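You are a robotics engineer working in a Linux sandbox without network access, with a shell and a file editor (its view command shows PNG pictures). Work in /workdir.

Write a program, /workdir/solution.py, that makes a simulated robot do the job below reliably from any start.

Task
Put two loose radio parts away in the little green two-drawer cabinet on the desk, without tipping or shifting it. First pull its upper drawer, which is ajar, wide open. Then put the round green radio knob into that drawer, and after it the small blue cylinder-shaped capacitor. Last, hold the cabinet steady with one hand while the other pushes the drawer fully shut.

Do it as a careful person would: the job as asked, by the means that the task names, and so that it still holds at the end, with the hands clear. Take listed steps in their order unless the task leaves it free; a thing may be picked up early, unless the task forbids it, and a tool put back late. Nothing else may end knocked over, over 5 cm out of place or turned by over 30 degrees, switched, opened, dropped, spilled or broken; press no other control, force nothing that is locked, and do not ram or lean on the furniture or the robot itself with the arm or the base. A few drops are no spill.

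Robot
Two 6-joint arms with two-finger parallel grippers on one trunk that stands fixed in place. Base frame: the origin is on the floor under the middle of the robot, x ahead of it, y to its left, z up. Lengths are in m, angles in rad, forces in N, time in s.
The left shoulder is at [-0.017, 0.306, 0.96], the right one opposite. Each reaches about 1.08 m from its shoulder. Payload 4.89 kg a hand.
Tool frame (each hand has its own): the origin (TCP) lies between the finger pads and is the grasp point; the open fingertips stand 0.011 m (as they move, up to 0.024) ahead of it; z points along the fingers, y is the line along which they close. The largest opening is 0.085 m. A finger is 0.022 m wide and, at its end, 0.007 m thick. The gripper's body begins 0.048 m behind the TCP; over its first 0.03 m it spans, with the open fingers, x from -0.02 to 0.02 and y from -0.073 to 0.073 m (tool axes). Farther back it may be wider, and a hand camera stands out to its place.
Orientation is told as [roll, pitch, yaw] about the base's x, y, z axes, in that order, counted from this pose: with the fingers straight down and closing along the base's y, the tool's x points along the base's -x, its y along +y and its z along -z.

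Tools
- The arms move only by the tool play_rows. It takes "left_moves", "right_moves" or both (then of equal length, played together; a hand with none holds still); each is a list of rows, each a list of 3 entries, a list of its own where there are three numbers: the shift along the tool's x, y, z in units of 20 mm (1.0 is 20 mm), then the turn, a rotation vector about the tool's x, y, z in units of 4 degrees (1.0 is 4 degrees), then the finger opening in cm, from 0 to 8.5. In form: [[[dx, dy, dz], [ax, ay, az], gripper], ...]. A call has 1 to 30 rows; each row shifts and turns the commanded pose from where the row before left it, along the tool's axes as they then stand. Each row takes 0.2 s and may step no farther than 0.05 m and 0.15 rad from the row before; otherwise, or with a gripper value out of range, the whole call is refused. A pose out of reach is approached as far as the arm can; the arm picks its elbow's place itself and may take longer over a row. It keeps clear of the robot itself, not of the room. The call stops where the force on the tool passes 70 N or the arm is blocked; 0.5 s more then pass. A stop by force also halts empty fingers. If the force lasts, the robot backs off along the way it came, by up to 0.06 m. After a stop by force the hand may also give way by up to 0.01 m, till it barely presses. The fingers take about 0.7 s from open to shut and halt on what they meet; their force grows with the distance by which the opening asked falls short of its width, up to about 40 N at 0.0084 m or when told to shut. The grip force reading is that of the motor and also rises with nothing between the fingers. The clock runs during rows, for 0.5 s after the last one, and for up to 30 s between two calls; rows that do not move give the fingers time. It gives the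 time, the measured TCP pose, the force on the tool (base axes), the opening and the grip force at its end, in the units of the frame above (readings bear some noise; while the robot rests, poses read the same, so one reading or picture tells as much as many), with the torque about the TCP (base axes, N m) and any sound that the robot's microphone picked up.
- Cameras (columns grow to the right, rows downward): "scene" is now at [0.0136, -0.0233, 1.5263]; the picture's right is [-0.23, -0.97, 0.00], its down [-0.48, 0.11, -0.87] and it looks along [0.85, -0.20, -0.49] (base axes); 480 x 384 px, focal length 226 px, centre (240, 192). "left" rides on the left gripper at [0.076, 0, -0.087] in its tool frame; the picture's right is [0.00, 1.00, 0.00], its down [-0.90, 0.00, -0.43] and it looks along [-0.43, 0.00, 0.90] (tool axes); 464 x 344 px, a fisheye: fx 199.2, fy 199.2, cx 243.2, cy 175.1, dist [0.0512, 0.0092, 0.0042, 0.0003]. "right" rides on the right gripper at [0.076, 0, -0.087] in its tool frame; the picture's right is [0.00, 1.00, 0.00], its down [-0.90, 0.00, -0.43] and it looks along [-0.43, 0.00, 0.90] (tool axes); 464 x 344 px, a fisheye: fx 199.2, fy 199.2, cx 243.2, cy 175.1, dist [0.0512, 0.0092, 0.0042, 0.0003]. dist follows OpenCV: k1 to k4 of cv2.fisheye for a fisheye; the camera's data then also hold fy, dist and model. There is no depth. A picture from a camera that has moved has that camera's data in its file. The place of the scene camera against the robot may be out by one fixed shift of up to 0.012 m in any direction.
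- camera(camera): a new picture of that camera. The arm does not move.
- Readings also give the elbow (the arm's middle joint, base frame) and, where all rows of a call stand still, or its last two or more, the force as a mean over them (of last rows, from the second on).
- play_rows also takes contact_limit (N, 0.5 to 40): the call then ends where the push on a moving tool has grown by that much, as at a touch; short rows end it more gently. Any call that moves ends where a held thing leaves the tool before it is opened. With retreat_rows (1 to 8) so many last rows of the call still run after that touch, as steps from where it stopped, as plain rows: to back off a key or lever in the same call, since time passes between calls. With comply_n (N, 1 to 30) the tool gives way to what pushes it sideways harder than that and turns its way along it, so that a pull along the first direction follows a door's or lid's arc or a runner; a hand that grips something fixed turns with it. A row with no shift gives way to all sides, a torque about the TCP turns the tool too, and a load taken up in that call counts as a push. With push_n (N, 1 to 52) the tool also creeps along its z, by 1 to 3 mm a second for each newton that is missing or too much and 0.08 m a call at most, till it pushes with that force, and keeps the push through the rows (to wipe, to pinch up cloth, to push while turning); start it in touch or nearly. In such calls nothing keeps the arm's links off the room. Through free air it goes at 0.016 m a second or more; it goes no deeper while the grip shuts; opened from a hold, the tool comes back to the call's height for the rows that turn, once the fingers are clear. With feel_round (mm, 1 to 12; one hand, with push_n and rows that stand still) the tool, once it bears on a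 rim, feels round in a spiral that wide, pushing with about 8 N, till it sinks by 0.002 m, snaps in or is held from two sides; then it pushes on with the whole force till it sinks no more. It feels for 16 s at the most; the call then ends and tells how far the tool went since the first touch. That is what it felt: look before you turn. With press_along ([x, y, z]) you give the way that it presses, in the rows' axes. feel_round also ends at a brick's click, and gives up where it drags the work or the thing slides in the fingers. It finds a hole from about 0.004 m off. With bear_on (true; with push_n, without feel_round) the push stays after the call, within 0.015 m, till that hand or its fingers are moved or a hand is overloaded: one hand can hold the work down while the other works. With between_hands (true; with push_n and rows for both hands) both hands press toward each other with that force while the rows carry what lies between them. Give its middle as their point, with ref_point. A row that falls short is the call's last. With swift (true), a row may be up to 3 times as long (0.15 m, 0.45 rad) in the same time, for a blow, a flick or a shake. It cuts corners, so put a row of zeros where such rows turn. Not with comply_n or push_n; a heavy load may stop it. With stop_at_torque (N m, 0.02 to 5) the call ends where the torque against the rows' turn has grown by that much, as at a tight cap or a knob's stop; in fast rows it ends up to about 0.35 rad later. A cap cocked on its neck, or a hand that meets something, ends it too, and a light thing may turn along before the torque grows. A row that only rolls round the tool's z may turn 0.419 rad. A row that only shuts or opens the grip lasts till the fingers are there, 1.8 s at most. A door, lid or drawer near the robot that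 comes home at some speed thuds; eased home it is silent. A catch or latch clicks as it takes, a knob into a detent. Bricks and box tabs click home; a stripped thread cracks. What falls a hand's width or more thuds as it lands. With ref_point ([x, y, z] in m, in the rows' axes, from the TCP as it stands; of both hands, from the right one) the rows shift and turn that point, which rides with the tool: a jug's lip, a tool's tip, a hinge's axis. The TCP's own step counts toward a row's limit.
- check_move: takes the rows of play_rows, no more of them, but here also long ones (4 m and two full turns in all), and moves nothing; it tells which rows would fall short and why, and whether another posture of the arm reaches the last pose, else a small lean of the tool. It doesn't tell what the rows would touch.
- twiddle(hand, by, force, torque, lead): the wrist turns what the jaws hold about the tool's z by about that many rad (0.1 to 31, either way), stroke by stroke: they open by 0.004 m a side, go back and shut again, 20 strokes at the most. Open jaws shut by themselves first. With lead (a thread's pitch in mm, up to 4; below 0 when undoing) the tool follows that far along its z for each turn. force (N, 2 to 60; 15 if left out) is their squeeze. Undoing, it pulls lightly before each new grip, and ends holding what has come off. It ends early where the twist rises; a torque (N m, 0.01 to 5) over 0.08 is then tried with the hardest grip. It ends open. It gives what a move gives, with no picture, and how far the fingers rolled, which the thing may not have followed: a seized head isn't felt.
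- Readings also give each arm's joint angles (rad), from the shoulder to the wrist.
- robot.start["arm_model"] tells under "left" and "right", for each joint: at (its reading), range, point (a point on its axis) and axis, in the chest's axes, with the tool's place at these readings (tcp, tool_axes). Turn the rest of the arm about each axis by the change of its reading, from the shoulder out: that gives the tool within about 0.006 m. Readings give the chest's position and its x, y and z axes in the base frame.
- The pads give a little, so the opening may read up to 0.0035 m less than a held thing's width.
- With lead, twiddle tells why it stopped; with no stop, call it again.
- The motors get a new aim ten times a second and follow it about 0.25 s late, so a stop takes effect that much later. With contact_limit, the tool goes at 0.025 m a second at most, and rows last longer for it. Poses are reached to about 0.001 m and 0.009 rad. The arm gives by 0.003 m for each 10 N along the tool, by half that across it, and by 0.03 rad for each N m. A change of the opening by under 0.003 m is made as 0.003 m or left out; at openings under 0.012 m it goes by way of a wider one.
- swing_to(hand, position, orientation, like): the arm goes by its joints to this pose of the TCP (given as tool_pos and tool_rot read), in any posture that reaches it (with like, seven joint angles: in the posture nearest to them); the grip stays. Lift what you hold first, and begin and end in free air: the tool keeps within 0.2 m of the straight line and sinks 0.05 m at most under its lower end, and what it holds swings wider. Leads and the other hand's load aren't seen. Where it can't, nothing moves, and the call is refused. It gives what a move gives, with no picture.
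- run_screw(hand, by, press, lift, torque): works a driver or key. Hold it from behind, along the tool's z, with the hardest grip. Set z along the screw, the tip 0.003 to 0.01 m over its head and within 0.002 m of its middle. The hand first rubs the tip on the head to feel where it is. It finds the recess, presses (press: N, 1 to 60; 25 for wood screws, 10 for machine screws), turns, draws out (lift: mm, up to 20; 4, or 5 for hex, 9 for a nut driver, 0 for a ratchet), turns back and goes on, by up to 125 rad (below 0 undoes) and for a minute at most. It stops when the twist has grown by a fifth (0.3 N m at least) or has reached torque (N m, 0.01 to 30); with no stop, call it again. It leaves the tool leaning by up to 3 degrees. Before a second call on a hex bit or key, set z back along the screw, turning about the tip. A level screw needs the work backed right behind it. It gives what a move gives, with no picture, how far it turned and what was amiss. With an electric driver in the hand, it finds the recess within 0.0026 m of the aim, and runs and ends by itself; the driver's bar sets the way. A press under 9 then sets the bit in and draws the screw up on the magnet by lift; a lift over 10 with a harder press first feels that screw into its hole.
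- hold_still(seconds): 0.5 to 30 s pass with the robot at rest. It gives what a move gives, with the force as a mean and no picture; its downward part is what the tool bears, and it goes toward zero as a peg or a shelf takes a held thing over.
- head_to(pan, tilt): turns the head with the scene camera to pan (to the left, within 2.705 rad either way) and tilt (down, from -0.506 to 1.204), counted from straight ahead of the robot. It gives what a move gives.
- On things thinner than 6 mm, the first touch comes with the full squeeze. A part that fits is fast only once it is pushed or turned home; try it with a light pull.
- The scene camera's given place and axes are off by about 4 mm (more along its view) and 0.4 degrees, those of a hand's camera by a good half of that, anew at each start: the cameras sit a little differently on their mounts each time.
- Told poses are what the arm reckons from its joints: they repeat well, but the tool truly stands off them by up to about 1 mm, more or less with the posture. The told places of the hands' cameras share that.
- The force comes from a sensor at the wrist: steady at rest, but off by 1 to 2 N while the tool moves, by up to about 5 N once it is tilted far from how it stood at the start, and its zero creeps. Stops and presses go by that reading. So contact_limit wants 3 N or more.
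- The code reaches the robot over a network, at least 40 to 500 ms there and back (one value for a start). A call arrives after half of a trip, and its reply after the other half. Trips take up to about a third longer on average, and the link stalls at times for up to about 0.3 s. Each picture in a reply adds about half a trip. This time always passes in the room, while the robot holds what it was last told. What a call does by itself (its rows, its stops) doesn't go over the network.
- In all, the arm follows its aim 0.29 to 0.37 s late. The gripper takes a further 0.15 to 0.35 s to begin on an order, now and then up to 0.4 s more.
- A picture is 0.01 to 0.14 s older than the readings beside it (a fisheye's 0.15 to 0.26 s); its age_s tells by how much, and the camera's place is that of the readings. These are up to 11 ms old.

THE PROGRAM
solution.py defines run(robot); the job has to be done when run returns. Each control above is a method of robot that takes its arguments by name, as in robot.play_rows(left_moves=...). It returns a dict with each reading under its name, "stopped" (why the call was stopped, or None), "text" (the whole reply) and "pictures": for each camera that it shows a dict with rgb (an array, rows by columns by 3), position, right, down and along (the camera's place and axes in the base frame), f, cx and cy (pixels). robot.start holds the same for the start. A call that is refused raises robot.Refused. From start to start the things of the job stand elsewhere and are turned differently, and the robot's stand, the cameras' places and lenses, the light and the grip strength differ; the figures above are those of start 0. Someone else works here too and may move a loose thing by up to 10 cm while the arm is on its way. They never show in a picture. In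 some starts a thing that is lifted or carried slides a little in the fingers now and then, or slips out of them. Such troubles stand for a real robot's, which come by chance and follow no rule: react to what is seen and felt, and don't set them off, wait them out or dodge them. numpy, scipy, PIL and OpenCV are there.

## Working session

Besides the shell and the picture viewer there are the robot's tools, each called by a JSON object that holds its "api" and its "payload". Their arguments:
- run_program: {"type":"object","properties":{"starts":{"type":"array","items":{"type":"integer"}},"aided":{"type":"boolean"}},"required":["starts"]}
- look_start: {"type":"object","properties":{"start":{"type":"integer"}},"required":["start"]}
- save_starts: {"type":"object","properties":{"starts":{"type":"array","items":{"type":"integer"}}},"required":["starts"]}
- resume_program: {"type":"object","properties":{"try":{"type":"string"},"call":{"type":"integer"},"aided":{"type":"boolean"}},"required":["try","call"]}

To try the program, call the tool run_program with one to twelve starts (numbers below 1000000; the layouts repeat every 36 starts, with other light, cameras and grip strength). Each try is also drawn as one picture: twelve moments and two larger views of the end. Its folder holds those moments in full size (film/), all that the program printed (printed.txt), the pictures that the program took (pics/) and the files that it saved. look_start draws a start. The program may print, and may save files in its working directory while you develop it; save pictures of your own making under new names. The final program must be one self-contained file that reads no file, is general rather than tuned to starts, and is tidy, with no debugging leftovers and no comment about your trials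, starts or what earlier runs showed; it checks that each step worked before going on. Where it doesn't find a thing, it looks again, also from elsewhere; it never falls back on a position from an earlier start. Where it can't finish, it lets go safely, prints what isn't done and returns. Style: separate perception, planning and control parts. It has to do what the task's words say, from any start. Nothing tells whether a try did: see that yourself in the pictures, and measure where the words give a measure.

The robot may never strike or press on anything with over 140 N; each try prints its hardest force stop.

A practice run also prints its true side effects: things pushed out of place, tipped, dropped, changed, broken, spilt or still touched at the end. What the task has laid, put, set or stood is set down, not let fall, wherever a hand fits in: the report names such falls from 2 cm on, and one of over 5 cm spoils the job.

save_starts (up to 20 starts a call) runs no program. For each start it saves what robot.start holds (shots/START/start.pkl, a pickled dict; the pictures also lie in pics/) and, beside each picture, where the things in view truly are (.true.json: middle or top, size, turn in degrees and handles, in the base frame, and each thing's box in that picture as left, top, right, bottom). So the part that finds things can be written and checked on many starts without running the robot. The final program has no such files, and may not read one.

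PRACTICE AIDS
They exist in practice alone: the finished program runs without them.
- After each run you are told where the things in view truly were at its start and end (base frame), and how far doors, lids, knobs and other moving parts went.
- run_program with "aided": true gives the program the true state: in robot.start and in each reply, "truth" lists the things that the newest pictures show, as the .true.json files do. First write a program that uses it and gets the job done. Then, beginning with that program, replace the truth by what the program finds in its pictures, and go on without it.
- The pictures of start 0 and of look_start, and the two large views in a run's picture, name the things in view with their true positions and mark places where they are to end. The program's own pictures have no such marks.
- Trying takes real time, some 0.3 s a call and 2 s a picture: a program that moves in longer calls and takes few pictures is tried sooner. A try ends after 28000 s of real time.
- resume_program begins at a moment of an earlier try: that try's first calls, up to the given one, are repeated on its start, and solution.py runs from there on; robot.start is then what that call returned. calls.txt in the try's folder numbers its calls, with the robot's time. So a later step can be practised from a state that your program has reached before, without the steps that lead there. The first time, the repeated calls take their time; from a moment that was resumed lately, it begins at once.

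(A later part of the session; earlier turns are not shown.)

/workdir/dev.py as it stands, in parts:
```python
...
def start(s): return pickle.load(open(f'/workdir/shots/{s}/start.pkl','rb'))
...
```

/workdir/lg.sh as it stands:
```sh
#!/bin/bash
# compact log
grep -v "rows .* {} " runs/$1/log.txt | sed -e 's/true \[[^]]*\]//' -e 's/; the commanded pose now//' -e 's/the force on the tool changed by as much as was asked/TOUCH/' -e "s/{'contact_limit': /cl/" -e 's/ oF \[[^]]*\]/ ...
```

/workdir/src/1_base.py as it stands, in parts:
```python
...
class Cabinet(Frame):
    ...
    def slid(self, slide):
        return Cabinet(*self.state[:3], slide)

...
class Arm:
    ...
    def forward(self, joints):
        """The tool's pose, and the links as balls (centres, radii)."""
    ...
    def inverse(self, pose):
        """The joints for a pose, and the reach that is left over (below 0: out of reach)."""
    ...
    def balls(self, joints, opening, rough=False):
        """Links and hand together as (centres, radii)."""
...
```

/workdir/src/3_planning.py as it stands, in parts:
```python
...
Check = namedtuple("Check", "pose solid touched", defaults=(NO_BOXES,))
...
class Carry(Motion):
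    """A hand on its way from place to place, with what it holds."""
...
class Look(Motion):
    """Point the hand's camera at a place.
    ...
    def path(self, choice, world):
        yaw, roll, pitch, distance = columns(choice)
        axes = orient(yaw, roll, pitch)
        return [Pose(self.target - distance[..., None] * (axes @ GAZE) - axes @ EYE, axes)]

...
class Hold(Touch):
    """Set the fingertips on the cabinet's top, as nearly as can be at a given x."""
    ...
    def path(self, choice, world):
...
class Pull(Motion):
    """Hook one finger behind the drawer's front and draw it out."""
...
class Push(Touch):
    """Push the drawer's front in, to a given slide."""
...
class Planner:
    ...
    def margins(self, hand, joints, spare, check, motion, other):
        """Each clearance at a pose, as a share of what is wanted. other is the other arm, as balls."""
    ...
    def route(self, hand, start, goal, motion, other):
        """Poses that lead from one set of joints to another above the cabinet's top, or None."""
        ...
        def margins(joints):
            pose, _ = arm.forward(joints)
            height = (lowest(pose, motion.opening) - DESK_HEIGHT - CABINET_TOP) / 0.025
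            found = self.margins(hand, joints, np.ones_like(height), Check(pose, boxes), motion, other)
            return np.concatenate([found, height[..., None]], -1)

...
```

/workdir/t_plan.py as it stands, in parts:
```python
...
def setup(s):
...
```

{"api": "run_program", "payload": {"starts": [6,18,1,29,5,15], "aided": true}}

```text
start 6: the program ran to its end; ended at 364 s after 112 calls; force stops 0; side effects: none; picture: runs/018_start6/film.png
truly, at the start (base frame, m): upper card file drawer middle [0.934, -0.005, 0.869], slid to 0.025 (shut 0.0, open 0.116); card file middle [0.952, 0.039, 0.835], turned -23.0 degrees
truly, at the end (base frame, m): upper card file drawer middle [0.944, 0.018, 0.869], slid to 0.0 (shut 0.0, open 0.116); card file middle [0.952, 0.039, 0.835], turned -23.0 degrees
truly, parts that move: upper card file drawer slides from 0 (shut) to 116 (open) mm: 25 at the start, -0 to 112.4 on the way, 0 at the end; lower card file drawer slides from 0 (shut) to 116 (open) mm: 0 at the start, 0 to 0 on the way, 0 at the end; desk light switch turns from 0 (shut) to 44 (open) degrees: 44 at the start, 44 to 44 on the way, 44 at the end; weather board reset key slides from 0 (shut) to 3 (open) mm: -0 at the start, -0 to -0 on the way, -0 at the end; swivel chair seat turns from 0 (shut) to 360 (open) degrees: 0 at the start, 0 to 0 on the way, 0 at the end; adding machine total key slides from 0 (shut) to 3 (open) mm: -0 at the start, -0 to -0 on the way, -0 at the end; adding machine minus key slides from 0 (shut) to 3 (open) mm: -0 at the start, -0 to -0 on the way, -0 at the end; adding machine three key slides from 0 (shut) to 3 (open) mm: -0 at the start, -0 to -0 on the way, -0 at the end
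Done: both parts are in the drawer, and it is shut.
pictures 21 real 655 s

start 18: the program ran to its end; ended at 362 s after 99 calls; force stops 0; side effects: none; picture: runs/018_start18/film.png
truly, at the start (base frame, m): upper card file drawer middle [0.917, -0.397, 0.869], slid to 0.025 (shut 0.0, open 0.116); radio knob middle [0.95, -0.109, 0.743], turned 138.0 degrees; capacitor middle [0.73, -0.2, 0.755], turned -90.0 degrees; card file middle [0.902, -0.442, 0.835], turned 161.0 degrees
truly, at the end (base frame, m): upper card file drawer middle [0.91, -0.419, 0.869], slid to 0.0 (shut 0.0, open 0.116); capacitor middle [0.915, -0.424, 0.861], turned -143.0 degrees; card file middle [0.902, -0.44, 0.835], turned 161.0 degrees
truly, parts that move: upper card file drawer slides from 0 (shut) to 116 (open) mm: 25 at the start, -0 to 107.5 on the way, 0 at the end; lower card file drawer slides from 0 (shut) to 116 (open) mm: 0 at the start, 0 to 0 on the way, 0 at the end; desk light switch turns from 0 (shut) to 44 (open) degrees: 44 at the start, 44 to 44 on the way, 44 at the end; weather board reset key slides from 0 (shut) to 3 (open) mm: -0 at the start, -0 to -0 on the way, -0 at the end; adding machine total key slides from 0 (shut) to 3 (open) mm: -0 at the start, -0 to -0 on the way, -0 at the end; adding machine minus key slides from 0 (shut) to 3 (open) mm: -0 at the start, -0 to -0 on the way, -0 at the end; adding machine plus key slides from 0 (shut) to 3 (open) mm: -0 at the start, -0 to -0 on the way, -0 at the end; adding machine three key slides from 0 (shut) to 3 (open) mm: -0 at the start, -0 to -0 on the way, -0 at the end
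Trying again: there is no clear way for the right arm.
Trying again: the knob is not in the fingers.
Done: both parts are in the drawer, and it is shut.
pictures 20 real 689 s

start 1: the program ran to its end; ended at 373 s after 107 calls; force stops 0; side effects: none; picture: runs/018_start1/film.png
truly, at the start (base frame, m): upper card file drawer middle [0.745, -0.288, 0.869], slid to 0.025 (shut 0.0, open 0.116); radio knob middle [0.948, -0.188, 0.743], turned -144.0 degrees; capacitor middle [0.73, -0.15, 0.755], turned -90.0 degrees; card file middle [0.732, -0.334, 0.835], turned 164.0 degrees
truly, at the end (base frame, m): upper card file drawer middle [0.738, -0.312, 0.869], slid to 0.0 (shut 0.0, open 0.116); capacitor middle [0.736, -0.318, 0.861], turned -155.0 degrees; card file middle [0.732, -0.334, 0.835], turned 164.0 degrees
truly, parts that move: upper card file drawer slides from 0 (shut) to 116 (open) mm: 25 at the start, -0 to 109.8 on the way, 0 at the end; lower card file drawer slides from 0 (shut) to 116 (open) mm: 0 at the start, 0 to 0 on the way, 0 at the end; desk light switch turns from 0 (shut) to 44 (open) degrees: 44 at the start, 44 to 44 on the way, 44 at the end; adding machine total key slides from 0 (shut) to 3 (open) mm: -0 at the start, -0 to -0 on the way, -0 at the end; adding machine minus key slides from 0 (shut) to 3 (open) mm: -0 at the start, -0 to -0 on the way, -0 at the end; adding machine three key slides from 0 (shut) to 3 (open) mm: -0 at the start, -0 to -0 on the way, -0 at the end; adding machine clear key slides from 0 (shut) to 3 (open) mm: -0 at the start, -0 to -0 on the way, -0 at the end; adding machine plus key slides from 0 (shut) to 3 (open) mm: -0 at the start, -0 to -0 on the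 way, -0 at the end
Trying again: the knob is no longer where it was.
Done: both parts are in the drawer, and it is shut.
pictures 22 real 701 s

start 29: the program ran to its end; ended at 521 s after 137 calls; force stops 0; side effects: none; picture: runs/018_start29/film.png
truly, at the start (base frame, m): upper card file drawer middle [0.851, -0.344, 0.869], slid to 0.025 (shut 0.0, open 0.116); radio knob middle [0.934, -0.231, 0.743], turned 80.0 degrees; capacitor middle [0.73, -0.2, 0.755], turned -90.0 degrees; card file middle [0.831, -0.387, 0.835], turned 155.0 degrees
truly, at the end (base frame, m): upper card file drawer middle [0.841, -0.367, 0.869], slid to 0.0 (shut 0.0, open 0.116); radio knob middle [0.862, -0.341, 0.855], turned 171.0 degrees; inside of the upper card file drawer top [0.835, -0.378, 0.846], turned 155.0 degrees; capacitor middle [0.836, -0.367, 0.861], turned 56.0 degrees; card file middle [0.831, -0.387, 0.835], turned 155.0 degrees
truly, parts that move: upper card file drawer slides from 0 (shut) to 116 (open) mm: 25 at the start, -0 to 110 on the way, 0 at the end; desk light switch turns from 0 (shut) to 44 (open) degrees: 44 at the start, 44 to 44 on the way, 44 at the end; lower card file drawer slides from 0 (shut) to 116 (open) mm: 0 at the start, 0 to 0 on the way, 0 at the end; adding machine total key slides from 0 (shut) to 3 (open) mm: -0 at the start, -0 to -0 on the way, -0 at the end; adding machine minus key slides from 0 (shut) to 3 (open) mm: -0 at the start, -0 to -0 on the way, -0 at the end; adding machine three key slides from 0 (shut) to 3 (open) mm: -0 at the start, -0 to -0 on the way, -0 at the end; adding machine clear key slides from 0 (shut) to 3 (open) mm: -0 at the start, -0 to -0 on the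 way, -0 at the end; adding machine plus key slides from 0 (shut) to 3 (open) mm: -0 at the start, -0 to -0 on the way, -0 at the end
Trying again: the knob is not in the fingers.
Trying again: the knob is not in the fingers.
Done: both parts are in the drawer, and it is shut.
pictures 26 real 926 s

start 5: the program ran to its end; ended at 346 s after 101 calls; force stops 0; side effects: none; picture: runs/018_start5/film.png
truly, at the start (base frame, m): upper card file drawer middle [0.893, -0.313, 0.869], slid to 0.025 (shut 0.0, open 0.116); radio knob middle [0.925, -0.193, 0.743], turned -7.0 degrees; capacitor middle [0.73, -0.15, 0.755], turned -90.0 degrees; card file middle [0.867, -0.353, 0.835], turned 147.0 degrees
truly, at the end (base frame, m): upper card file drawer middle [0.879, -0.334, 0.869], slid to 0.0 (shut 0.0, open 0.116); capacitor middle [0.896, -0.32, 0.861], turned -101.0 degrees; card file middle [0.867, -0.353, 0.835], turned 147.0 degrees
truly, parts that move: upper card file drawer slides from 0 (shut) to 116 (open) mm: 25 at the start, -0 to 111.4 on the way, 0 at the end; desk light switch turns from 0 (shut) to 44 (open) degrees: 44 at the start, 44 to 44 on the way, 44 at the end; weather board reset key slides from 0 (shut) to 3 (open) mm: -0 at the start, -0 to -0 on the way, -0 at the end; adding machine total key slides from 0 (shut) to 3 (open) mm: -0 at the start, -0 to -0 on the way, -0 at the end; lower card file drawer slides from 0 (shut) to 116 (open) mm: 0 at the start, 0 to 0 on the way, 0 at the end; adding machine minus key slides from 0 (shut) to 3 (open) mm: -0 at the start, -0 to -0 on the way, -0 at the end; adding machine plus key slides from 0 (shut) to 3 (open) mm: -0 at the start, -0 to -0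 on the way, -0 at the end; adding machine three key slides from 0 (shut) to 3 (open) mm: -0 at the start, -0 to -0 on the way, -0 at the end
Trying again: there is no clear way for the left arm.
Trying again: there is no clear way for the left arm.
Trying again: there is no clear way for the left arm.
Done: both parts are in the drawer, and it is shut.
pictures 21 real 665 s

start 15: the program ran to its end; ended at 422 s after 121 calls; force stops 0; side effects: none; picture: runs/018_start15/film.png
truly, at the start (base frame, m): upper card file drawer middle [0.793, -0.374, 0.869], slid to 0.025 (shut 0.0, open 0.116); radio knob middle [0.887, -0.347, 0.743], turned -8.0 degrees; capacitor middle [0.73, -0.15, 0.755], turned -90.0 degrees; card file middle [0.752, -0.398, 0.835], turned 120.0 degrees
truly, at the end (base frame, m): upper card file drawer middle [0.771, -0.387, 0.869], slid to 0.0 (shut 0.0, open 0.116); radio knob middle [0.75, -0.408, 0.855], turned 172.0 degrees; capacitor middle [0.785, -0.395, 0.861], turned -100.0 degrees; card file middle [0.752, -0.398, 0.835], turned 120.0 degrees
truly, parts that move: upper card file drawer slides from 0 (shut) to 116 (open) mm: 25 at the start, -0 to 111.8 on the way, 0 at the end; desk light switch turns from 0 (shut) to 44 (open) degrees: 44 at the start, 44 to 44 on the way, 44 at the end; adding machine total key slides from 0 (shut) to 3 (open) mm: -0 at the start, -0 to -0 on the way, -0 at the end; lower card file drawer slides from 0 (shut) to 116 (open) mm: 0 at the start, 0 to 0 on the way, 0 at the end; adding machine minus key slides from 0 (shut) to 3 (open) mm: -0 at the start, -0 to -0 on the way, -0 at the end; adding machine plus key slides from 0 (shut) to 3 (open)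 mm: -0 at the start, -0 to -0 on the way, -0 at the end; swivel chair seat turns from 0 (shut) to 360 (open) degrees: 0 at the start, 0 to 0 on the way, 0 at the end; weather board reset key slides from 0 (shut) to 3 (open) mm: -0 at the start, -0 to -0 on the way, -0 at the end
Done: both parts are in the drawer, and it is shut.
pictures 22 real 794 s
```

```bash
cd /workdir; mkdir -p keep; cp -r src keep/src_018; for r in 18 29 5; do echo == $r; ./lg.sh 018_start$r | grep -v "picture\|fit_cab 1\|  put 0" | grep -B14 -A8 '!!' | cut -c1-160; done | head -190
```

```text
== 18
  19.2 >> pull_drawer (real 42)
  19.2    plan left Hold c126.2 m-3.76 [-1.172 -1.117 -0.696  0.075  0.055  0.401]
  19.2    plan left Hold c42.2 m-0.90 [ 2.627  1.084 -0.     0.075  0.055  0.086]
  19.2    plan right Pull c1.0 m1.42 [-1.538 -0.219 -0.933 -0.     0.183  0.008  0.846]
  19.2    plan right Hold c0.0 m2.72 [-0.599 -0.104  0.001 -0.025  0.     0.446]
  19.2    plan left Pull c159.5 m-4.79 [-1.39  -0.822 -0.902  0.035  0.188  0.003  0.41 ]
  19.2    plan right Pull c0.9 m1.39 [-1.581 -0.145 -0.843  0.028  0.181  0.007  0.544]
  39.2 >> confirm_cabinet (real 83)
  39.2      rows right 4 cl6.0} [0.8867, -0.3034, 0.9781] F [-2.07, 0.2, -1.26] w 0.0452  
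  41.5      rows right 5 cl6.0} [0.9063, -0.3133, 0.9343] F [-2.75, 0.47, -1.41] w 0.0452  
  44.6      rows right 30 cl22} [0.9347, -0.2318, 0.9341] F [-3.8, -3.4, -0.5] w 0.0455  
  51.4      rows right 4 cl22} [0.9367, -0.2261, 0.9342] F [-3.84, -2.69, -1.2] w 0.0455  
  56.0 >> measure_cabinet (real 114)
  56.0    plan right Look c0.1 m2.48 [ 0.771 -0.183 -0.019  0.28 ]
  56.0 !! measure_cabinet there is no clear way for the right arm
  56.0 !! pull_drawer there is no clear way for the right arm
  56.0 >> find knob (real 117)
  56.0 >> sight knob (real 117)
  56.0    plan right Look c0.3 m2.12 [ 0.541 -0.197 -0.229  0.361]
  67.4    plan right Grasp c0.5 m1.64 [ 0.354  0.    -0.478  0.     0.     0.776  0.17 ]
  67.4    plan left Grasp c1.7 m0.95 [-0.836  0.038 -0.54   0.     0.003  0.858  0.213]
  67.4    plan right SetDown c0.4 m1.61 [-0.767 -0.02  -0.187  0.142 -0.005  1.   ]
  67.4 >> pick_up (real 140)
  73.2      rows right 6 cl6.0} [0.8843, -0.1333, 0.9262] F [-1.07, 0.09, -0.54] w 0.0545  
  77.0      rows right 8 cl6.0} [0.9245, -0.1177, 0.815] F [-1.47, 0.19, -0.67] w 0.0545  
  83.0 >> inspect (real 162)
  83.0    fit_part 2 0.83 knob [ 0.9517 -0.1091  0.7436] up err [ 1.7 -0.1  0.6] tilt 0
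  83.0    put 1.00 knob [ 0.9517 -0.1091  0.7436] up err [ 1.7 -0.1  0.6] tilt 0
  83.0      rows right 3 cl6.0} [0.9343, -0.116, 0.8008] F [-1.63, -0.02, -0.23] w 0.0545  
  85.1      rows right 14 cl6.0} [0.9463, -0.1115, 0.7678] F [-0.97, 0.17, -0.91] w 0.0545  
  91.8 !! pick_up the knob is not in the fingers
  99.3 >> find knob (real 190)
  99.3 >> search_on knob (real 190)
  99.3    plan right Look c0.4 m2.11 [ 0.54  -0.216 -0.235  0.362]
 102.1 >> sight knob (real 196)
 102.1    plan right Look c0.2 m3.61 [ 0.029 -0.001 -0.176  0.342]
 105.5    plan right Grasp c0.5 m1.29 [ 1.909 -0.     0.258 -0.    -0.     0.653  0.066]
 105.5    plan left Grasp c0.4 m1.43 [-1.326  0.    -0.299  0.     0.     0.974  0.195]
 105.5    plan right SetDown c0.5 m1.65 [-0.772 -0.012 -0.103  0.144 -0.007  0.485]
== 29
  36.8    plan left Grasp c115.3 m-2.90 [-0.8    0.059 -0.943 -0.008  0.015  0.549  0.208]
  36.8 >> pick_up (real 92)
  72.8      rows right 8 cl6.0} [0.8345, -0.1715, 0.8758] F [2.04, 0.25, 1.07] w 0.054  
  78.9      rows right 8 cl6.0} [0.8944, -0.2079, 0.8025] F [2.35, 0.85, 0.63] w 0.054  
  84.5 >> inspect (real 157)
  84.5    fit_part 2 0.73 knob [ 0.9337 -0.2298  0.7435] up err [-0.3  1.2  0.5] tilt 0
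  84.5    put 1.00 knob [ 0.9337 -0.2298  0.7435] up err [-0.3  1.2  0.5] tilt 0
  84.5      rows right 3 cl6.0} [0.905, -0.2122, 0.7902] F [2.16, 0.47, 0.11] w 0.054  
  87.5      rows right 3 cl6.0} [0.9039, -0.2118, 0.7915] F [1.89, 0.42, -0.11] w 0.0544  
  89.1      rows right 14 cl6.0} [0.9259, -0.226, 0.7657] F [2.33, 0.36, 0.27] w 0.054  
 105.6 >> set_aside (real 195)
 105.6    plan right SetDown c1.0 m1.06 [-2.492  0.117  0.206  0.153  0.     0.306]
 105.6    plan left SetDown c15.6 m-0.06 [-1.571 -0.003 -1.3    0.136  0.016  0.278]
 105.6    plan right SetDown c0.1 m3.12 [ 1.304 -0.001  0.769  0.005  0.001  0.   ]
 122.8 !! set_aside the knob is not in the fingers
 122.8 >> find knob (real 235)
 122.8    plan right Look c0.7 m2.83 [-0.402  0.024 -0.194  0.28 ]
 128.6 >> sight knob (real 246)
 128.6    plan right Look c0.2 m6.41 [-0.032 -0.    -0.179  0.342]
 132.9    plan right Grasp c0.0 m4.29 [ 0.267 -0.    -0.004 -0.     0.     0.973  0.064]
 132.9    plan left Grasp c0.1 m2.43 [-0.868 -0.    -0.295  0.    -0.     1.     0.084]
 132.9    plan right Grasp c0.1 m4.02 [-1.289 -0.     0.025 -0.     0.     0.857  0.053]
 132.9    plan left Grasp c0.3 m2.47 [-0.778 -0.    -0.306  0.     0.     0.443  0.163]
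--
 209.5 >> sight knob (real 390)
 209.5    plan right Look c0.2 m5.77 [-0.333  0.001 -0.176  0.342]
 214.9    plan right Grasp c0.1 m3.38 [ 1.803 -0.    -0.051 -0.    -0.     0.845  0.054]
 214.9    plan left Grasp c0.3 m2.22 [ 1.857  0.     0.352  0.    -0.     0.7    0.065]
 214.9    plan right SetDown c1.0 m1.09 [-2.446  0.132  0.095  0.149 -0.004  0.554]
 214.9 >> pick_up (real 401)
 224.9      rows right 11 cl6.0} [0.7029, -0.3051, 0.8202] F [-1.44, -0.11, -0.85] w 0.0544  
 233.2      rows right 3 cl6.0} [0.7023, -0.3046, 0.8161] F [-0.8, 0.05, -0.74] w 0.0544  
 234.8 >> inspect (real 427)
 234.8    fit_part 2 0.82 knob [ 0.7044 -0.3017  0.7435] up err [0.4 1.3 0.5] tilt 0
 234.8    put 1.00 knob [ 0.7044 -0.3017  0.7435] up err [0.4 1.3 0.5] tilt 0
 234.8      rows right 3 cl6.0} [0.7052, -0.3036, 0.801] F [-0.7, -0.19, -0.93] w 0.0544  
 237.7      rows right 14 cl6.0} [0.705, -0.3022, 0.7663] F [-1.08, 0.26, -0.23] w 0.0544  
 253.8      rows right 7 cl12.0} [0.7033, -0.3045, 0.991] F [-1.2, -0.3, -1.7] w 0.0  
 258.2 !! pick_up the knob is not in the fingers
 258.2 >> find knob (real 464)
 258.2    plan right Look c0.0 m2.61 [ 0.1    0.111 -0.186  0.28 ]
 263.7 >> sight knob (real 473)
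 263.7    plan right Look c0.2 m6.28 [ 0.031 -0.    -0.178  0.342]
 268.1    plan right Grasp c0.0 m4.71 [ 0.264  0.    -0.093 -0.     0.     0.996  0.05 ]
 268.1    plan left Grasp c0.2 m2.49 [ 1.836 -0.     0.297  0.    -0.     0.992  0.084]
 268.1    plan right SetDown c0.7 m1.29 [-2.424  0.105  0.219  0.158  0.004  0.78 ]
 268.1 >> pick_up (real 484)
== 5
 218.3 >> set_down (real 407)
 218.3      rows right 3 cl6.0} [0.9322, -0.2458, 0.9976] F [-0.24, -0.45, 0.27] w 0.0163  
 219.8      rows right 29 cl6.0} [0.9519, -0.2312, 0.8928] F [0.12, -0.39, 0.57] w 0.0163  
 226.3      rows right 30 cl3.5} [0.9545, -0.2292, 0.8778] F [0.4, -0.2, 1.4] w 0.0163 stopped in row 24 (right hand): TOUCH  
 239.4 >> sight capacitor (real 444)
 239.4    plan right Look c0.0 m2.65 [-0.253  0.264 -0.113  0.28 ]
 242.3 >> push_drawer (real 449)
 242.3    plan left Hold c0.4 m1.95 [-0.23  -0.986  0.003  0.037  0.024  0.558]
 242.3    plan right Push c2.7 m1.19 [ 1.423 -0.227  1.266  0.032  0.173]
 242.3    plan right Hold c0.0 m3.58 [ 0.8    0.002 -0.003  0.025 -0.     0.572]
 242.3    plan left Push c2.6 m1.19 [ 1.348 -0.431  1.334  0.031  0.172]
 242.3    plan left Push c2.9 m1.29 [ 1.373 -0.415  1.321  0.032  0.172]
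 242.3    plan right Hold c0.1 m2.08 [ 0.93  -0.165  0.     0.015 -0.     0.379]
 242.3 >> ready_pair (real 455)
 253.0 !! ready_pair there is no clear way for the left arm
 253.0 !! push_drawer there is no clear way for the left arm
 253.0 >> push_drawer (real 472)
 253.0    plan left Hold c0.4 m1.93 [-0.216 -0.978 -0.071  0.037  0.025  0.503]
 253.0    plan right Push c2.8 m1.17 [ 1.266 -0.639  1.242  0.033  0.172]
 253.0    plan right Hold c0.0 m3.53 [ 0.185  0.001 -0.003  0.025 -0.     0.526]
 253.0    plan left Push c2.7 m1.34 [ 1.381 -0.414  1.319  0.033  0.172]
 253.0    plan left Push c2.9 m1.26 [ 1.301 -0.629  1.259  0.033  0.172]
 253.0    plan right Hold c0.0 m2.00 [ 0.023 -0.     0.     0.016 -0.001  0.642]
 253.0 >> ready_pair (real 478)
 253.0 !! ready_pair there is no clear way for the left arm
 253.0 !! push_drawer there is no clear way for the left arm
 253.0 >> push_drawer (real 481)
 253.0    plan left Hold c0.4 m1.92 [ 0.535 -0.864  0.615  0.04   0.023  0.488]
 253.0    plan right Push c3.0 m1.35 [ 1.351 -0.432  1.244  0.036  0.163]
 253.0    plan right Hold c0.0 m3.54 [ 1.321 -0.004 -0.002  0.025 -0.     0.41 ]
 253.0    plan left Push c2.7 m1.25 [ 1.304 -0.629  1.293  0.032  0.169]
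 253.0    plan left Push c3.6 m0.93 [ 1.316 -0.55   1.187  0.037  0.169]
 253.0    plan right Hold c0.0 m2.06 [ 0.833 -0.12   0.     0.021 -0.002  0.507]
 253.0    plan right Hold c0.0 m2.07 [ 1.017 -0.186  0.001  0.019 -0.003  0.581]
 253.0    plan left Push c2.6 m1.32 [ 1.408 -0.411  1.346  0.03   0.179]
 253.0 >> ready_pair (real 494)
 253.0 !! ready_pair there is no clear way for the left arm
 253.0 !! push_drawer there is no clear way for the left arm
 253.0 >> push_drawer (real 497)
 253.0    plan left Hold c0.5 m1.89 [2.372 0.905 0.507 0.035 0.025 0.583]
 253.0    plan right Push c3.1 m1.18 [-1.086 -0.889 -1.009  0.036  0.172]
 253.0    plan right Hold c0.0 m3.52 [ 0.35   0.005 -0.007  0.025 -0.     0.786]
 253.0    plan left Push c2.9 m1.18 [-1.23  -0.932 -1.144  0.034  0.17 ]
 253.0    plan left Push c3.7 m0.91 [-1.311 -0.958 -1.198  0.035  0.176]
 253.0    plan right Hold c0.1 m2.00 [ 1.105 -0.205  0.     0.018 -0.004  0.113]
 253.0    plan right Hold c0.1 m2.10 [ 0.312 -0.003  0.     0.004 -0.006  0.363]
```

```bash
cd /workdir; awk '$1>=83 && $1<=103' runs/018_start18/log.txt | cut -c1-250; echo; awk '$1>=89 && $1<=129' runs/018_start29/log.txt | grep -v plan | cut -c1-270;  echo; awk '$1>=237 && $1<=264' runs/018_start29/log.txt | grep -v plan | cut -c1-270
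```

```text
  83.0 >> inspect (real 162)
  83.0   picture 5 right
  83.0    fit_part 2 0.83 knob [ 0.9517 -0.1091  0.7436] up err [ 1.7 -0.1  0.6] tilt 0
  83.0    put 1.00 knob [ 0.9517 -0.1091  0.7436] up err [ 1.7 -0.1  0.6] tilt 0
  83.0      rows right 3 {'contact_limit': 6.0} [0.9343, -0.116, 0.8008] F [-1.63, -0.02, -0.23] oF [0.1, 0.6, 0.7] w 0.0545  
  85.1      rows right 14 {'contact_limit': 6.0} [0.9463, -0.1115, 0.7678] F [-0.97, 0.17, -0.91] oF [0.2, 0.7, 0.5] w 0.0545  
  88.7      rows right 8 {} [0.9464, -0.1115, 0.7679] F [-0.9, 0.16, -0.83] oF [0.4, 0.7, 0.3] w 0.0  
  91.8 !! pick_up the knob is not in the fingers
  91.8      rows right 3 {} [0.934, -0.1161, 0.8008] F [-0.7, 0.7, -0.9] oF [0.3, 0.7, 0.2] w 0.0  
  93.4      rows right 2 {} [0.9247, -0.118, 0.8152] F [-1.1, 0.4, -1.6] oF [0.2, 0.7, 0.4] w 0.0  
  94.6      rows right 10 {} [0.8851, -0.133, 0.9258] F [-0.7, -0.2, -0.6] oF [0.3, 0.5, 0.2] w 0.0  
  97.3      rows right 6 {} [0.8827, -0.1331, 0.9935] F [-1.8, -1.2, -0.4] oF [0.1, 0.1, 0.2] w 0.0  
  99.3 >> find knob (real 190)
  99.3 >> search_on knob (real 190)
  99.3    plan right Look c0.4 m2.11 [ 0.54  -0.216 -0.235  0.362]
  99.3      rows right 9 {} [0.8641, -0.1059, 0.9937] F [-1.1, -0.15, -0.67] oF [0.4, 0.1, 0.7] w 0.0853  
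 102.1   picture 6 right
 102.1    put 0.96 knob [ 0.8484 -0.1117  0.7435] up err [-1.6 -0.7  0.5] tilt 0
 102.1 >> sight knob (real 196)
 102.1    plan right Look c0.2 m3.61 [ 0.029 -0.001 -0.176  0.342]
 102.1      rows right 11 {} [0.8, -0.1136, 0.9826] F [-0.65, -0.07, 0.15] oF [0.5, 0.0, 0.3] w 0.0853  

  89.1      rows right 14 {'contact_limit': 6.0} [0.9259, -0.226, 0.7657] F [2.33, 0.36, 0.27] oF [0.1, 0.0, 0.3] w 0.054  
  93.0      rows right 8 {} [0.9259, -0.226, 0.7657] F [2.25, 0.43, 0.19] oF [0.1, 0.1, -0.2] w 0.0216  
  96.2      rows right 4 {} [0.9035, -0.2108, 0.7919] F [2.9, 0.1, -0.6] oF [-0.1, 0.2, 0.0] w 0.0216  
  98.1      rows right 2 {} [0.8948, -0.208, 0.8021] F [3.0, -0.2, 0.0] oF [-0.2, -0.1, 0.1] w 0.0216  
  99.6      rows right 9 {} [0.8341, -0.1714, 0.876] F [3.3, 0.2, 0.0] oF [-0.1, 0.0, 0.0] w 0.0216  
 102.5      rows right 10 {} [0.8342, -0.1707, 0.9916] F [3.0, 0.3, 0.1] oF [-0.1, 0.1, 0.3] w 0.0216  
 105.6 >> set_aside (real 195)
 105.6      rows right 22 {} [0.6939, -0.3087, 1.0057] F [-0.3, 0.6, 2.2] oF [0.0, -0.1, 0.0] w 0.0 stopped in row 19 (right hand): the held thing left the tool; the commanded pose is now the measured one thud
 120.7      rows right 5 {} [0.6938, -0.3085, 1.0057] F [-0.56, 0.54, 1.92] oF [0.0, 0.1, 0.0] w 0.0  
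 122.8 !! set_aside the knob is not in the fingers
 122.8 >> find knob (real 235)
 122.8      rows right 23 {} [0.8455, -0.2949, 1.0289] F [0.02, 0.22, -0.74] oF [-0.2, -0.2, 0.0] w 0.0853  
 128.6   picture 5 right
 128.6    put 0.91 knob [ 0.7039 -0.3009  0.7435] up err [-0.1  2.1  0.5] tilt 0
 128.6    put 0.68 capacitor [ 0.7266 -0.2016  0.749 ] up err [-3.4 -1.6 -6. ] tilt 0
 128.6 >> sight knob (real 246)
 128.6      rows right 11 {} [0.655, -0.2997, 0.9825] F [0.15, 0.21, -0.35] oF [0.2, 0.0, 0.4] w 0.0853  

 237.7      rows right 14 {'contact_limit': 6.0} [0.705, -0.3022, 0.7663] F [-1.08, 0.26, -0.23] oF [0.2, 0.0, 0.0] w 0.0544  
 241.6      rows right 8 {} [0.705, -0.3023, 0.7664] F [-1.14, 0.23, -0.16] oF [-0.1, -0.1, 0.3] w 0.0212  
 244.8      rows right 3 {} [0.7047, -0.3034, 0.8005] F [-1.1, 0.2, -1.7] oF [0.4, -0.2, 0.3] w 0.0212  
 246.6      rows right 2 {} [0.7025, -0.3042, 0.8162] F [-0.9, 0.0, -1.6] oF [0.3, 0.0, -0.3] w 0.0212  
 248.0      rows right 1 {} [0.7028, -0.3055, 0.821] F [-1.1, -0.2, -2.0] oF [0.6, 0.2, 0.2] w 0.0212  
 249.3      rows right 15 {} [0.7029, -0.3051, 0.9083] F [-0.7, -0.1, -1.4] oF [0.0, -0.3, -0.1] w 0.0 stopped in row 8 (right hand): the held thing left the tool; the commanded pose is now the measured one thud
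 251.8      rows right 5 {} [0.703, -0.3052, 0.9083] F [-0.76, -0.17, -1.55] oF [0.5, 0.1, -0.2] w 0.0  
 253.8      rows right 7 {'contact_limit': 12.0} [0.7033, -0.3045, 0.991] F [-1.2, -0.3, -1.7] oF [0.4, -0.4, -0.1] w 0.0  
 258.2 !! pick_up the knob is not in the fingers
 258.2 >> find knob (real 464)
 258.2      rows right 21 {} [0.8676, -0.2851, 1.0273] F [-0.57, -0.4, -1.84] oF [0.3, -0.2, -0.1] w 0.0848  
 263.7   picture 13 right
 263.7    put 0.77 knob [ 0.7023 -0.2905  0.7435] up err [2.3 0.5 0.5] tilt 0
 263.7    put 0.90 capacitor [ 0.7264 -0.2015  0.749 ] up err [-3.6 -1.5 -6. ] tilt 0
 263.7 >> sight knob (real 473)
 263.7      rows right 12 {} [0.6529, -0.2917, 0.9825] F [-0.04, -0.05, -1.0] oF [0.1, 0.0, 0.0] w 0.0848  
```

```bash
cd /workdir; grep -c "left the tool" runs/*/log.txt; grep -h "left the tool" runs/0{09,10}*/log.txt | cut -c1-120; for r in 6 18 1 29 5 15; do echo == $r; grep "fit_cab [23]\|put 1.00" runs/018_start$r/log.txt | cut -c1-140; done
```

```text
runs/008_start4/log.txt:0
runs/009_start0/log.txt:0
runs/009_start4/log.txt:0
runs/010_start1/log.txt:1
runs/010_start13/log.txt:0
runs/010_start15/log.txt:0
runs/010_start18/log.txt:0
runs/010_start29/log.txt:1
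runs/010_start6/log.txt:0
runs/018_start1/log.txt:0
runs/018_start15/log.txt:0
runs/018_start18/log.txt:0
runs/018_start29/log.txt:2
runs/018_start5/log.txt:0
runs/018_start6/log.txt:0
 118.3      rows right 3 {} [0.9448, -0.2009, 0.8019] F [-0.9, -0.5, -0.6] oF [0.2, 0.1, 0.9] w 0.0 stopped in row 3 (ri
 296.5      rows right 15 {} [0.7254, -0.2009, 0.9693] F [-1.1, 0.0, -1.7] oF [0.3, 0.0, -0.3] w 0.0 stopped in row 14 (
== 6
  20.6    fit_cab 3 0.88 err [ 1.3  0.6 -0.1 -1.3] true [ 0.952   0.039  -1.9686  0.025 ] [ 1.9 -1.5 -4.3 -2.3  0.8 -0.5]
  99.1    fit_cab 2 0.84 err [ 1.2  0.9 -0.3 -0.9] true [ 0.952   0.039  -1.9693  0.1124]
 120.3    put 1.00 knob [1.0403 0.2004 0.7435] up err [-0.7 -0.6  0.5] tilt 0
 173.9    put 1.00 knob [ 0.9174 -0.0933  0.8545] up err [ 1.4  1.7 -0.5] tilt 0
 210.2    put 1.00 capacitor [0.8363 0.1987 0.7537] up err [ 2.3  0.7 -1.3] tilt 0
 257.8    put 1.00 capacitor [ 0.9199 -0.0683  0.86  ] up err [-2.1 -1.3  5. ] tilt 90
 299.2    fit_cab 2 0.84 err [ 1.1  0.9 -0.3 -1.1] true [ 0.952   0.039  -1.9693  0.1124]
 358.7    fit_cab 2 0.92 err [ 2.1  0.4 -0.3 -1.6] true [ 0.952   0.039  -1.9713  0.    ]
== 18
  19.2    fit_cab 3 0.96 err [ 0.1 -0.5  0.3  0.2] true [ 0.902  -0.442   1.2428  0.025 ] [ 0.7  0.9 -2.4  2.7 -2.6 -0.2]
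  83.0    put 1.00 knob [ 0.9517 -0.1091  0.7436] up err [ 1.7 -0.1  0.6] tilt 0
 123.7    put 1.00 knob [ 0.8508 -0.1102  0.7438] up err [0.8 0.8 0.8] tilt 0
 181.6    put 1.00 knob [ 0.9745 -0.2977  0.8545] up err [ 0.5 -1.7 -0.5] tilt 0
 206.8    put 1.00 capacitor [ 0.731  -0.1997  0.7566] up err [1.  0.3 1.6] tilt 0
 356.6    fit_cab 2 0.89 err [ 1.1 -0.9  0.1 -1.3] true [ 0.902  -0.44    1.2376  0.    ]
== 1
  19.7    fit_cab 3 0.91 err [-0.3 -0.1 -0.   0.2] true [ 0.732  -0.334   1.2909  0.025 ] [-0.5 -0.6 -2.5 -1.6  1.1  0.2]
 104.6    fit_cab 2 0.90 err [-0.6 -0.2 -0.   2.1] true [ 0.732  -0.334   1.2894  0.1098]
 140.6    put 1.00 knob [ 0.8851 -0.2286  0.7435] up err [ 0.1 -2.6  0.5] tilt 0
 180.8    put 1.00 knob [ 0.8849 -0.2262  0.7435] up err [-0.1 -0.2  0.5] tilt 0
 230.7    put 1.00 knob [ 0.7621 -0.168   0.8545] up err [-0.9 -2.  -0.5] tilt 0
 249.8    put 1.00 capacitor [ 0.7323 -0.1509  0.7536] up err [ 2.3 -0.9 -1.4] tilt 0
 368.4    fit_cab 2 0.98 err [-0.2 -0.3 -0.2 -0.4] true [ 0.732  -0.334   1.2913  0.    ]
== 29
  21.4    fit_cab 3 0.94 err [ 0.9 -0.1 -0.3  0.1] true [ 0.831  -0.387   1.1299  0.025 ] [  1.3   0.1  -2.3  -3.2 -10.9  -0.1]
  84.5    put 1.00 knob [ 0.9337 -0.2298  0.7435] up err [-0.3  1.2  0.5] tilt 0
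 209.5    fit_cab 2 0.84 err [ 0.4 -0.2 -0.4  1.1] true [ 0.831  -0.387   1.1316  0.11  ]
 234.8    put 1.00 knob [ 0.7044 -0.3017  0.7435] up err [0.4 1.3 0.5] tilt 0
 285.2    put 1.00 knob [ 0.7006 -0.2906  0.7435] up err [0.6 0.4 0.5] tilt 0
 356.4    put 1.00 knob [ 0.9094 -0.2422  0.8545] up err [ 0.4 -0.2 -0.5] tilt 0
 384.6    put 1.00 capacitor [ 0.7297 -0.2005  0.7573] up err [-0.3 -0.5  2.3] tilt 0
 515.1    fit_cab 2 0.87 err [ 1.7 -0.3 -0.2 -1.5] true [ 0.831 -0.387  1.13   0.   ]
== 5
  19.3    fit_cab 3 0.92 err [-0.2  0.3  0.   0.3] true [ 0.867  -0.353   0.9945  0.025 ] [ -0.9   3.   -3.9 -15.6  -8.    0.1]
  98.5    fit_cab 2 0.83 err [-1.1 -0.1 -0.   0.9] true [ 0.867  -0.353   0.9954  0.1114]
 125.5    put 1.00 knob [ 0.9253 -0.1942  0.7435] up err [ 0.3 -1.2  0.5] tilt 0
 180.1    put 1.00 knob [ 0.9254 -0.2145  0.8545] up err [-1.6 -2.5 -0.5] tilt 0
 198.1    put 1.00 capacitor [ 0.7344 -0.1493  0.749 ] up err [ 4.4  0.7 -6. ] tilt 0
 340.9    fit_cab 2 0.85 err [ 0.2 -0.1 -0.2 -1.2] true [ 0.867  -0.353   0.9959  0.    ]
== 15
  19.6    fit_cab 3 0.85 err [0.3 0.5 0.1 1. ] true [ 0.752  -0.398   0.5264  0.025 ] [ 1.5  1.5 -3.   0.3 -1.6  0. ]
  68.6    put 1.00 knob [ 0.8857 -0.3477  0.7435] up err [-1.3 -0.7  0.5] tilt 0
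 127.1    put 1.00 knob [ 0.8135 -0.5462  0.7437] up err [-246.5  223.8    0.7] tilt 0
 195.6    fit_cab 2 0.84 err [-0.6  0.8 -0.   1.4] true [ 0.752  -0.398   0.5267  0.1118]
 220.3    put 1.00 knob [ 0.8132 -0.545   0.7435] up err [-246.8  225.     0.5] tilt 0
 295.0    put 1.00 capacitor [ 0.7331 -0.1505  0.7502] up err [ 3.1 -0.5 -4.8] tilt 0
 417.7    fit_cab 2 0.86 err [ 0.8  0.5  0.1 -0.1] true [ 0.752  -0.398   0.5258  0.    ]
```

```bash
cd /workdir; export OMP_NUM_THREADS=1 OPENBLAS_NUM_THREADS=1
awk '$1>=225 && $1<=260' runs/018_start6/log.txt | cut -c1-200 | grep -v "fit_cab\|picture"; awk '$1>=51 && $1<=57' runs/018_start18/log.txt | cut -c1-200
cat > t_route.py <<'E'
import t_plan as T,numpy as np,time,dev,sys
S=T.S
def show(P,h,a,b,motion,other):
    arm=P.arms[h]; J=a+np.linspace(0,1,30)[:,None]*(b-a); pose,_=arm.forward(J)
    M=P.margins(h,J,np.ones(30),S.Check(pose,P.world.cabinet.boxes),motion,other)
    print('from',a.round(2),'to',b.round(2)); print('  ',{n:(M[0,i].round(1),M[:,i].min().round(1),M[-1,i].round(1)) for i,n in enumerate(dev.NAMES) if M[:,i].min()<1.3})
    for k in range(3):
        t=time.time(); r=P.route(h,a,b,motion,other); print('   route',r is not None,'%.1fs'%(time.time()-t))
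W,P,rest=T.setup(18); A=P.arms
pull=S.Pull(); away=pull.path(np.array([-1.581,-0.145,-0.843,0.028,0.181,0.007,0.544]),W)[-1]
W.cabinet=W.cabinet.slid(.108); lk=S.Look(W.cabinet.middle,-.8).path(np.array([0.771,-0.183,-0.019,0.28]),W)[0]
show(P,'right',A['right'].inverse(away)[0],A['right'].inverse(lk)[0],S.Carry(.045,None),rest['left'])
W,P,rest=T.setup(5); A=P.arms; W.cabinet=W.cabinet.slid(.111); d=dev.start(5)
hold=S.Hold(0.,.025).path(np.array([0.93,-0.165,0.,0.015,0.,0.379]),W)[0]; push=S.Push(0.,0.).path(np.array([1.373,-0.415,1.321,0.032,0.172]),W)[0]
show(P,'left',np.delete(d['left_joint angles'],2),A['left'].inverse(push)[0],S.Carry(.085,None),A['right'].balls(A['right'].inverse(hold)[0],0.,True))
E
timeout 300 python t_route.py
```

```text
 226.1    plan right SetDown c1.6 m1.11 [0.649 0.219 0.217 0.104 0.003 0.009]
 226.1      rows right 22 {} [0.9132, -0.0677, 0.9991] F [-0.27, 0.48, 0.07] oF [-0.3, 0.6, 0.4] w 0.0172  
 232.1 >> confirm_cabinet (real 420)
 232.1 >> set_down (real 421)
 232.1      rows right 3 {'contact_limit': 6.0} [0.9114, -0.0687, 0.9996] F [0.01, 0.54, -0.04] oF [-0.2, 0.2, 0.3] w 0.0172  
 233.8      rows right 29 {'contact_limit': 6.0} [0.9125, -0.0678, 0.895] F [-0.06, 0.14, 0.27] oF [-0.2, 0.6, 0.5] w 0.0172  
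 240.3      rows right 30 {'contact_limit': 3.5} [0.912, -0.0686, 0.8818] F [-0.2, 0.1, 1.8] oF [-0.1, 0.2, 0.5] w 0.0172 stopped in row 22 (right hand): the force on the tool changed by as much as wa
 245.3      rows right 5 {} [0.912, -0.0686, 0.8819] F [-0.25, 0.08, 1.22] oF [-0.2, 0.4, 0.4] w 0.0172  
 247.1      rows right 6 {} [0.912, -0.0683, 0.882] F [-0.13, -0.12, 0.53] oF [-0.1, 0.5, 1.0] w 0.0268  
 249.4      rows right 2 {} [0.9118, -0.0684, 0.8944] F [-0.1, 0.1, -0.1] oF [-0.3, 0.2, 0.6] w 0.0268  
 250.6      rows right 9 {} [0.9123, -0.0683, 1.0003] F [-0.2, 0.3, -0.6] oF [-0.2, 0.5, 0.2] w 0.0268  
 253.1 >> sight capacitor (real 458)
 253.1    plan right Look c0.0 m2.68 [ 0.136  0.078 -0.203  0.28 ]
 253.1      rows right 19 {} [0.8873, -0.078, 1.0431] F [0.17, -0.04, -0.39] oF [-0.1, -0.1, 0.4] w 0.0852  
 257.8    put 1.00 capacitor [ 0.9199 -0.0683  0.86  ] up err [-2.1 -1.3  5. ] tilt 90
 257.8 >> push_drawer (real 466)
 257.8    plan left Hold c0.1 m2.57 [ 1.02   0.224 -0.355  0.025 -0.     0.592]
 257.8    plan right Push c0.2 m1.40 [ 3.082  0.023 -0.546 -0.     0.172]
 257.8    plan right Hold c0.1 m2.49 [ 0.949  0.431  0.001  0.025 -0.     0.75 ]
 257.8    plan left Push c0.5 m1.40 [ 3.142 -0.675 -0.407 -0.003  0.172]
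 257.8    plan right Push c0.5 m1.22 [-3.011 -0.    -0.544  0.005  0.172]
 257.8    plan left Hold c0.1 m2.12 [ 0.02   0.384  0.001  0.012 -0.004  0.598]
 257.8 >> ready_pair (real 471)
 257.8      rows right 16 {} [0.872, -0.1809, 0.9963] F [0.09, 1.02, 0.32] oF [-0.1, 0.3, -0.1] w 0.0  
  51.4      rows right 4 {'contact_limit': 22} [0.9367, -0.2261, 0.9342] F [-3.84, -2.69, -1.2] oF [0.3, 0.4, 0.2] w 0.0455  
  53.0      rows right 1 {} [0.9338, -0.2313, 0.934] F [-2.5, 1.4, -1.0] oF [0.4, 0.3, 0.3] w 0.0452  
  54.0      rows right 6 {} [0.9057, -0.2189, 0.9963] F [-2.1, 1.0, -1.1] oF [0.5, 0.5, 0.1] w 0.0452  
  56.0 >> measure_cabinet (real 114)
  56.0    plan right Look c0.1 m2.48 [ 0.771 -0.183 -0.019  0.28 ]
  56.0 !! measure_cabinet there is no clear way for the right arm
  56.0 !! pull_drawer there is no clear way for the right arm
  56.0 >> find knob (real 117)
  56.0 >> sight knob (real 117)
  56.0    plan right Look c0.3 m2.12 [ 0.541 -0.197 -0.229  0.361]
  56.0      rows right 22 {} [0.8623, -0.1053, 0.9935] F [-1.24, 0.29, -0.69] oF [0.0, 0.4, 0.6] w 0.0853  
from [0.21 0.79 1.23 2.75 2.06 0.3 ] to [-0.06  0.86  0.45  1.46  1.68 -0.84]
   {'furnL': (np.float64(2.4), np.float64(0.1), np.float64(2.4)), 'furnH': (np.float64(2.0), np.float64(-1.3), np.float64(4.6))}
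   route True 2.9s
   route True 2.8s
   route True 2.8s
from [0.44 0.06 1.4  1.46 1.57 0.44] to [0.36 1.27 0.63 3.23 1.27 2.64]
   {'furnH': (np.float64(26.6), np.float64(-2.1), np.float64(1.3))}
   route False 2.8s
   route False 2.7s
   route False 2.8s
```

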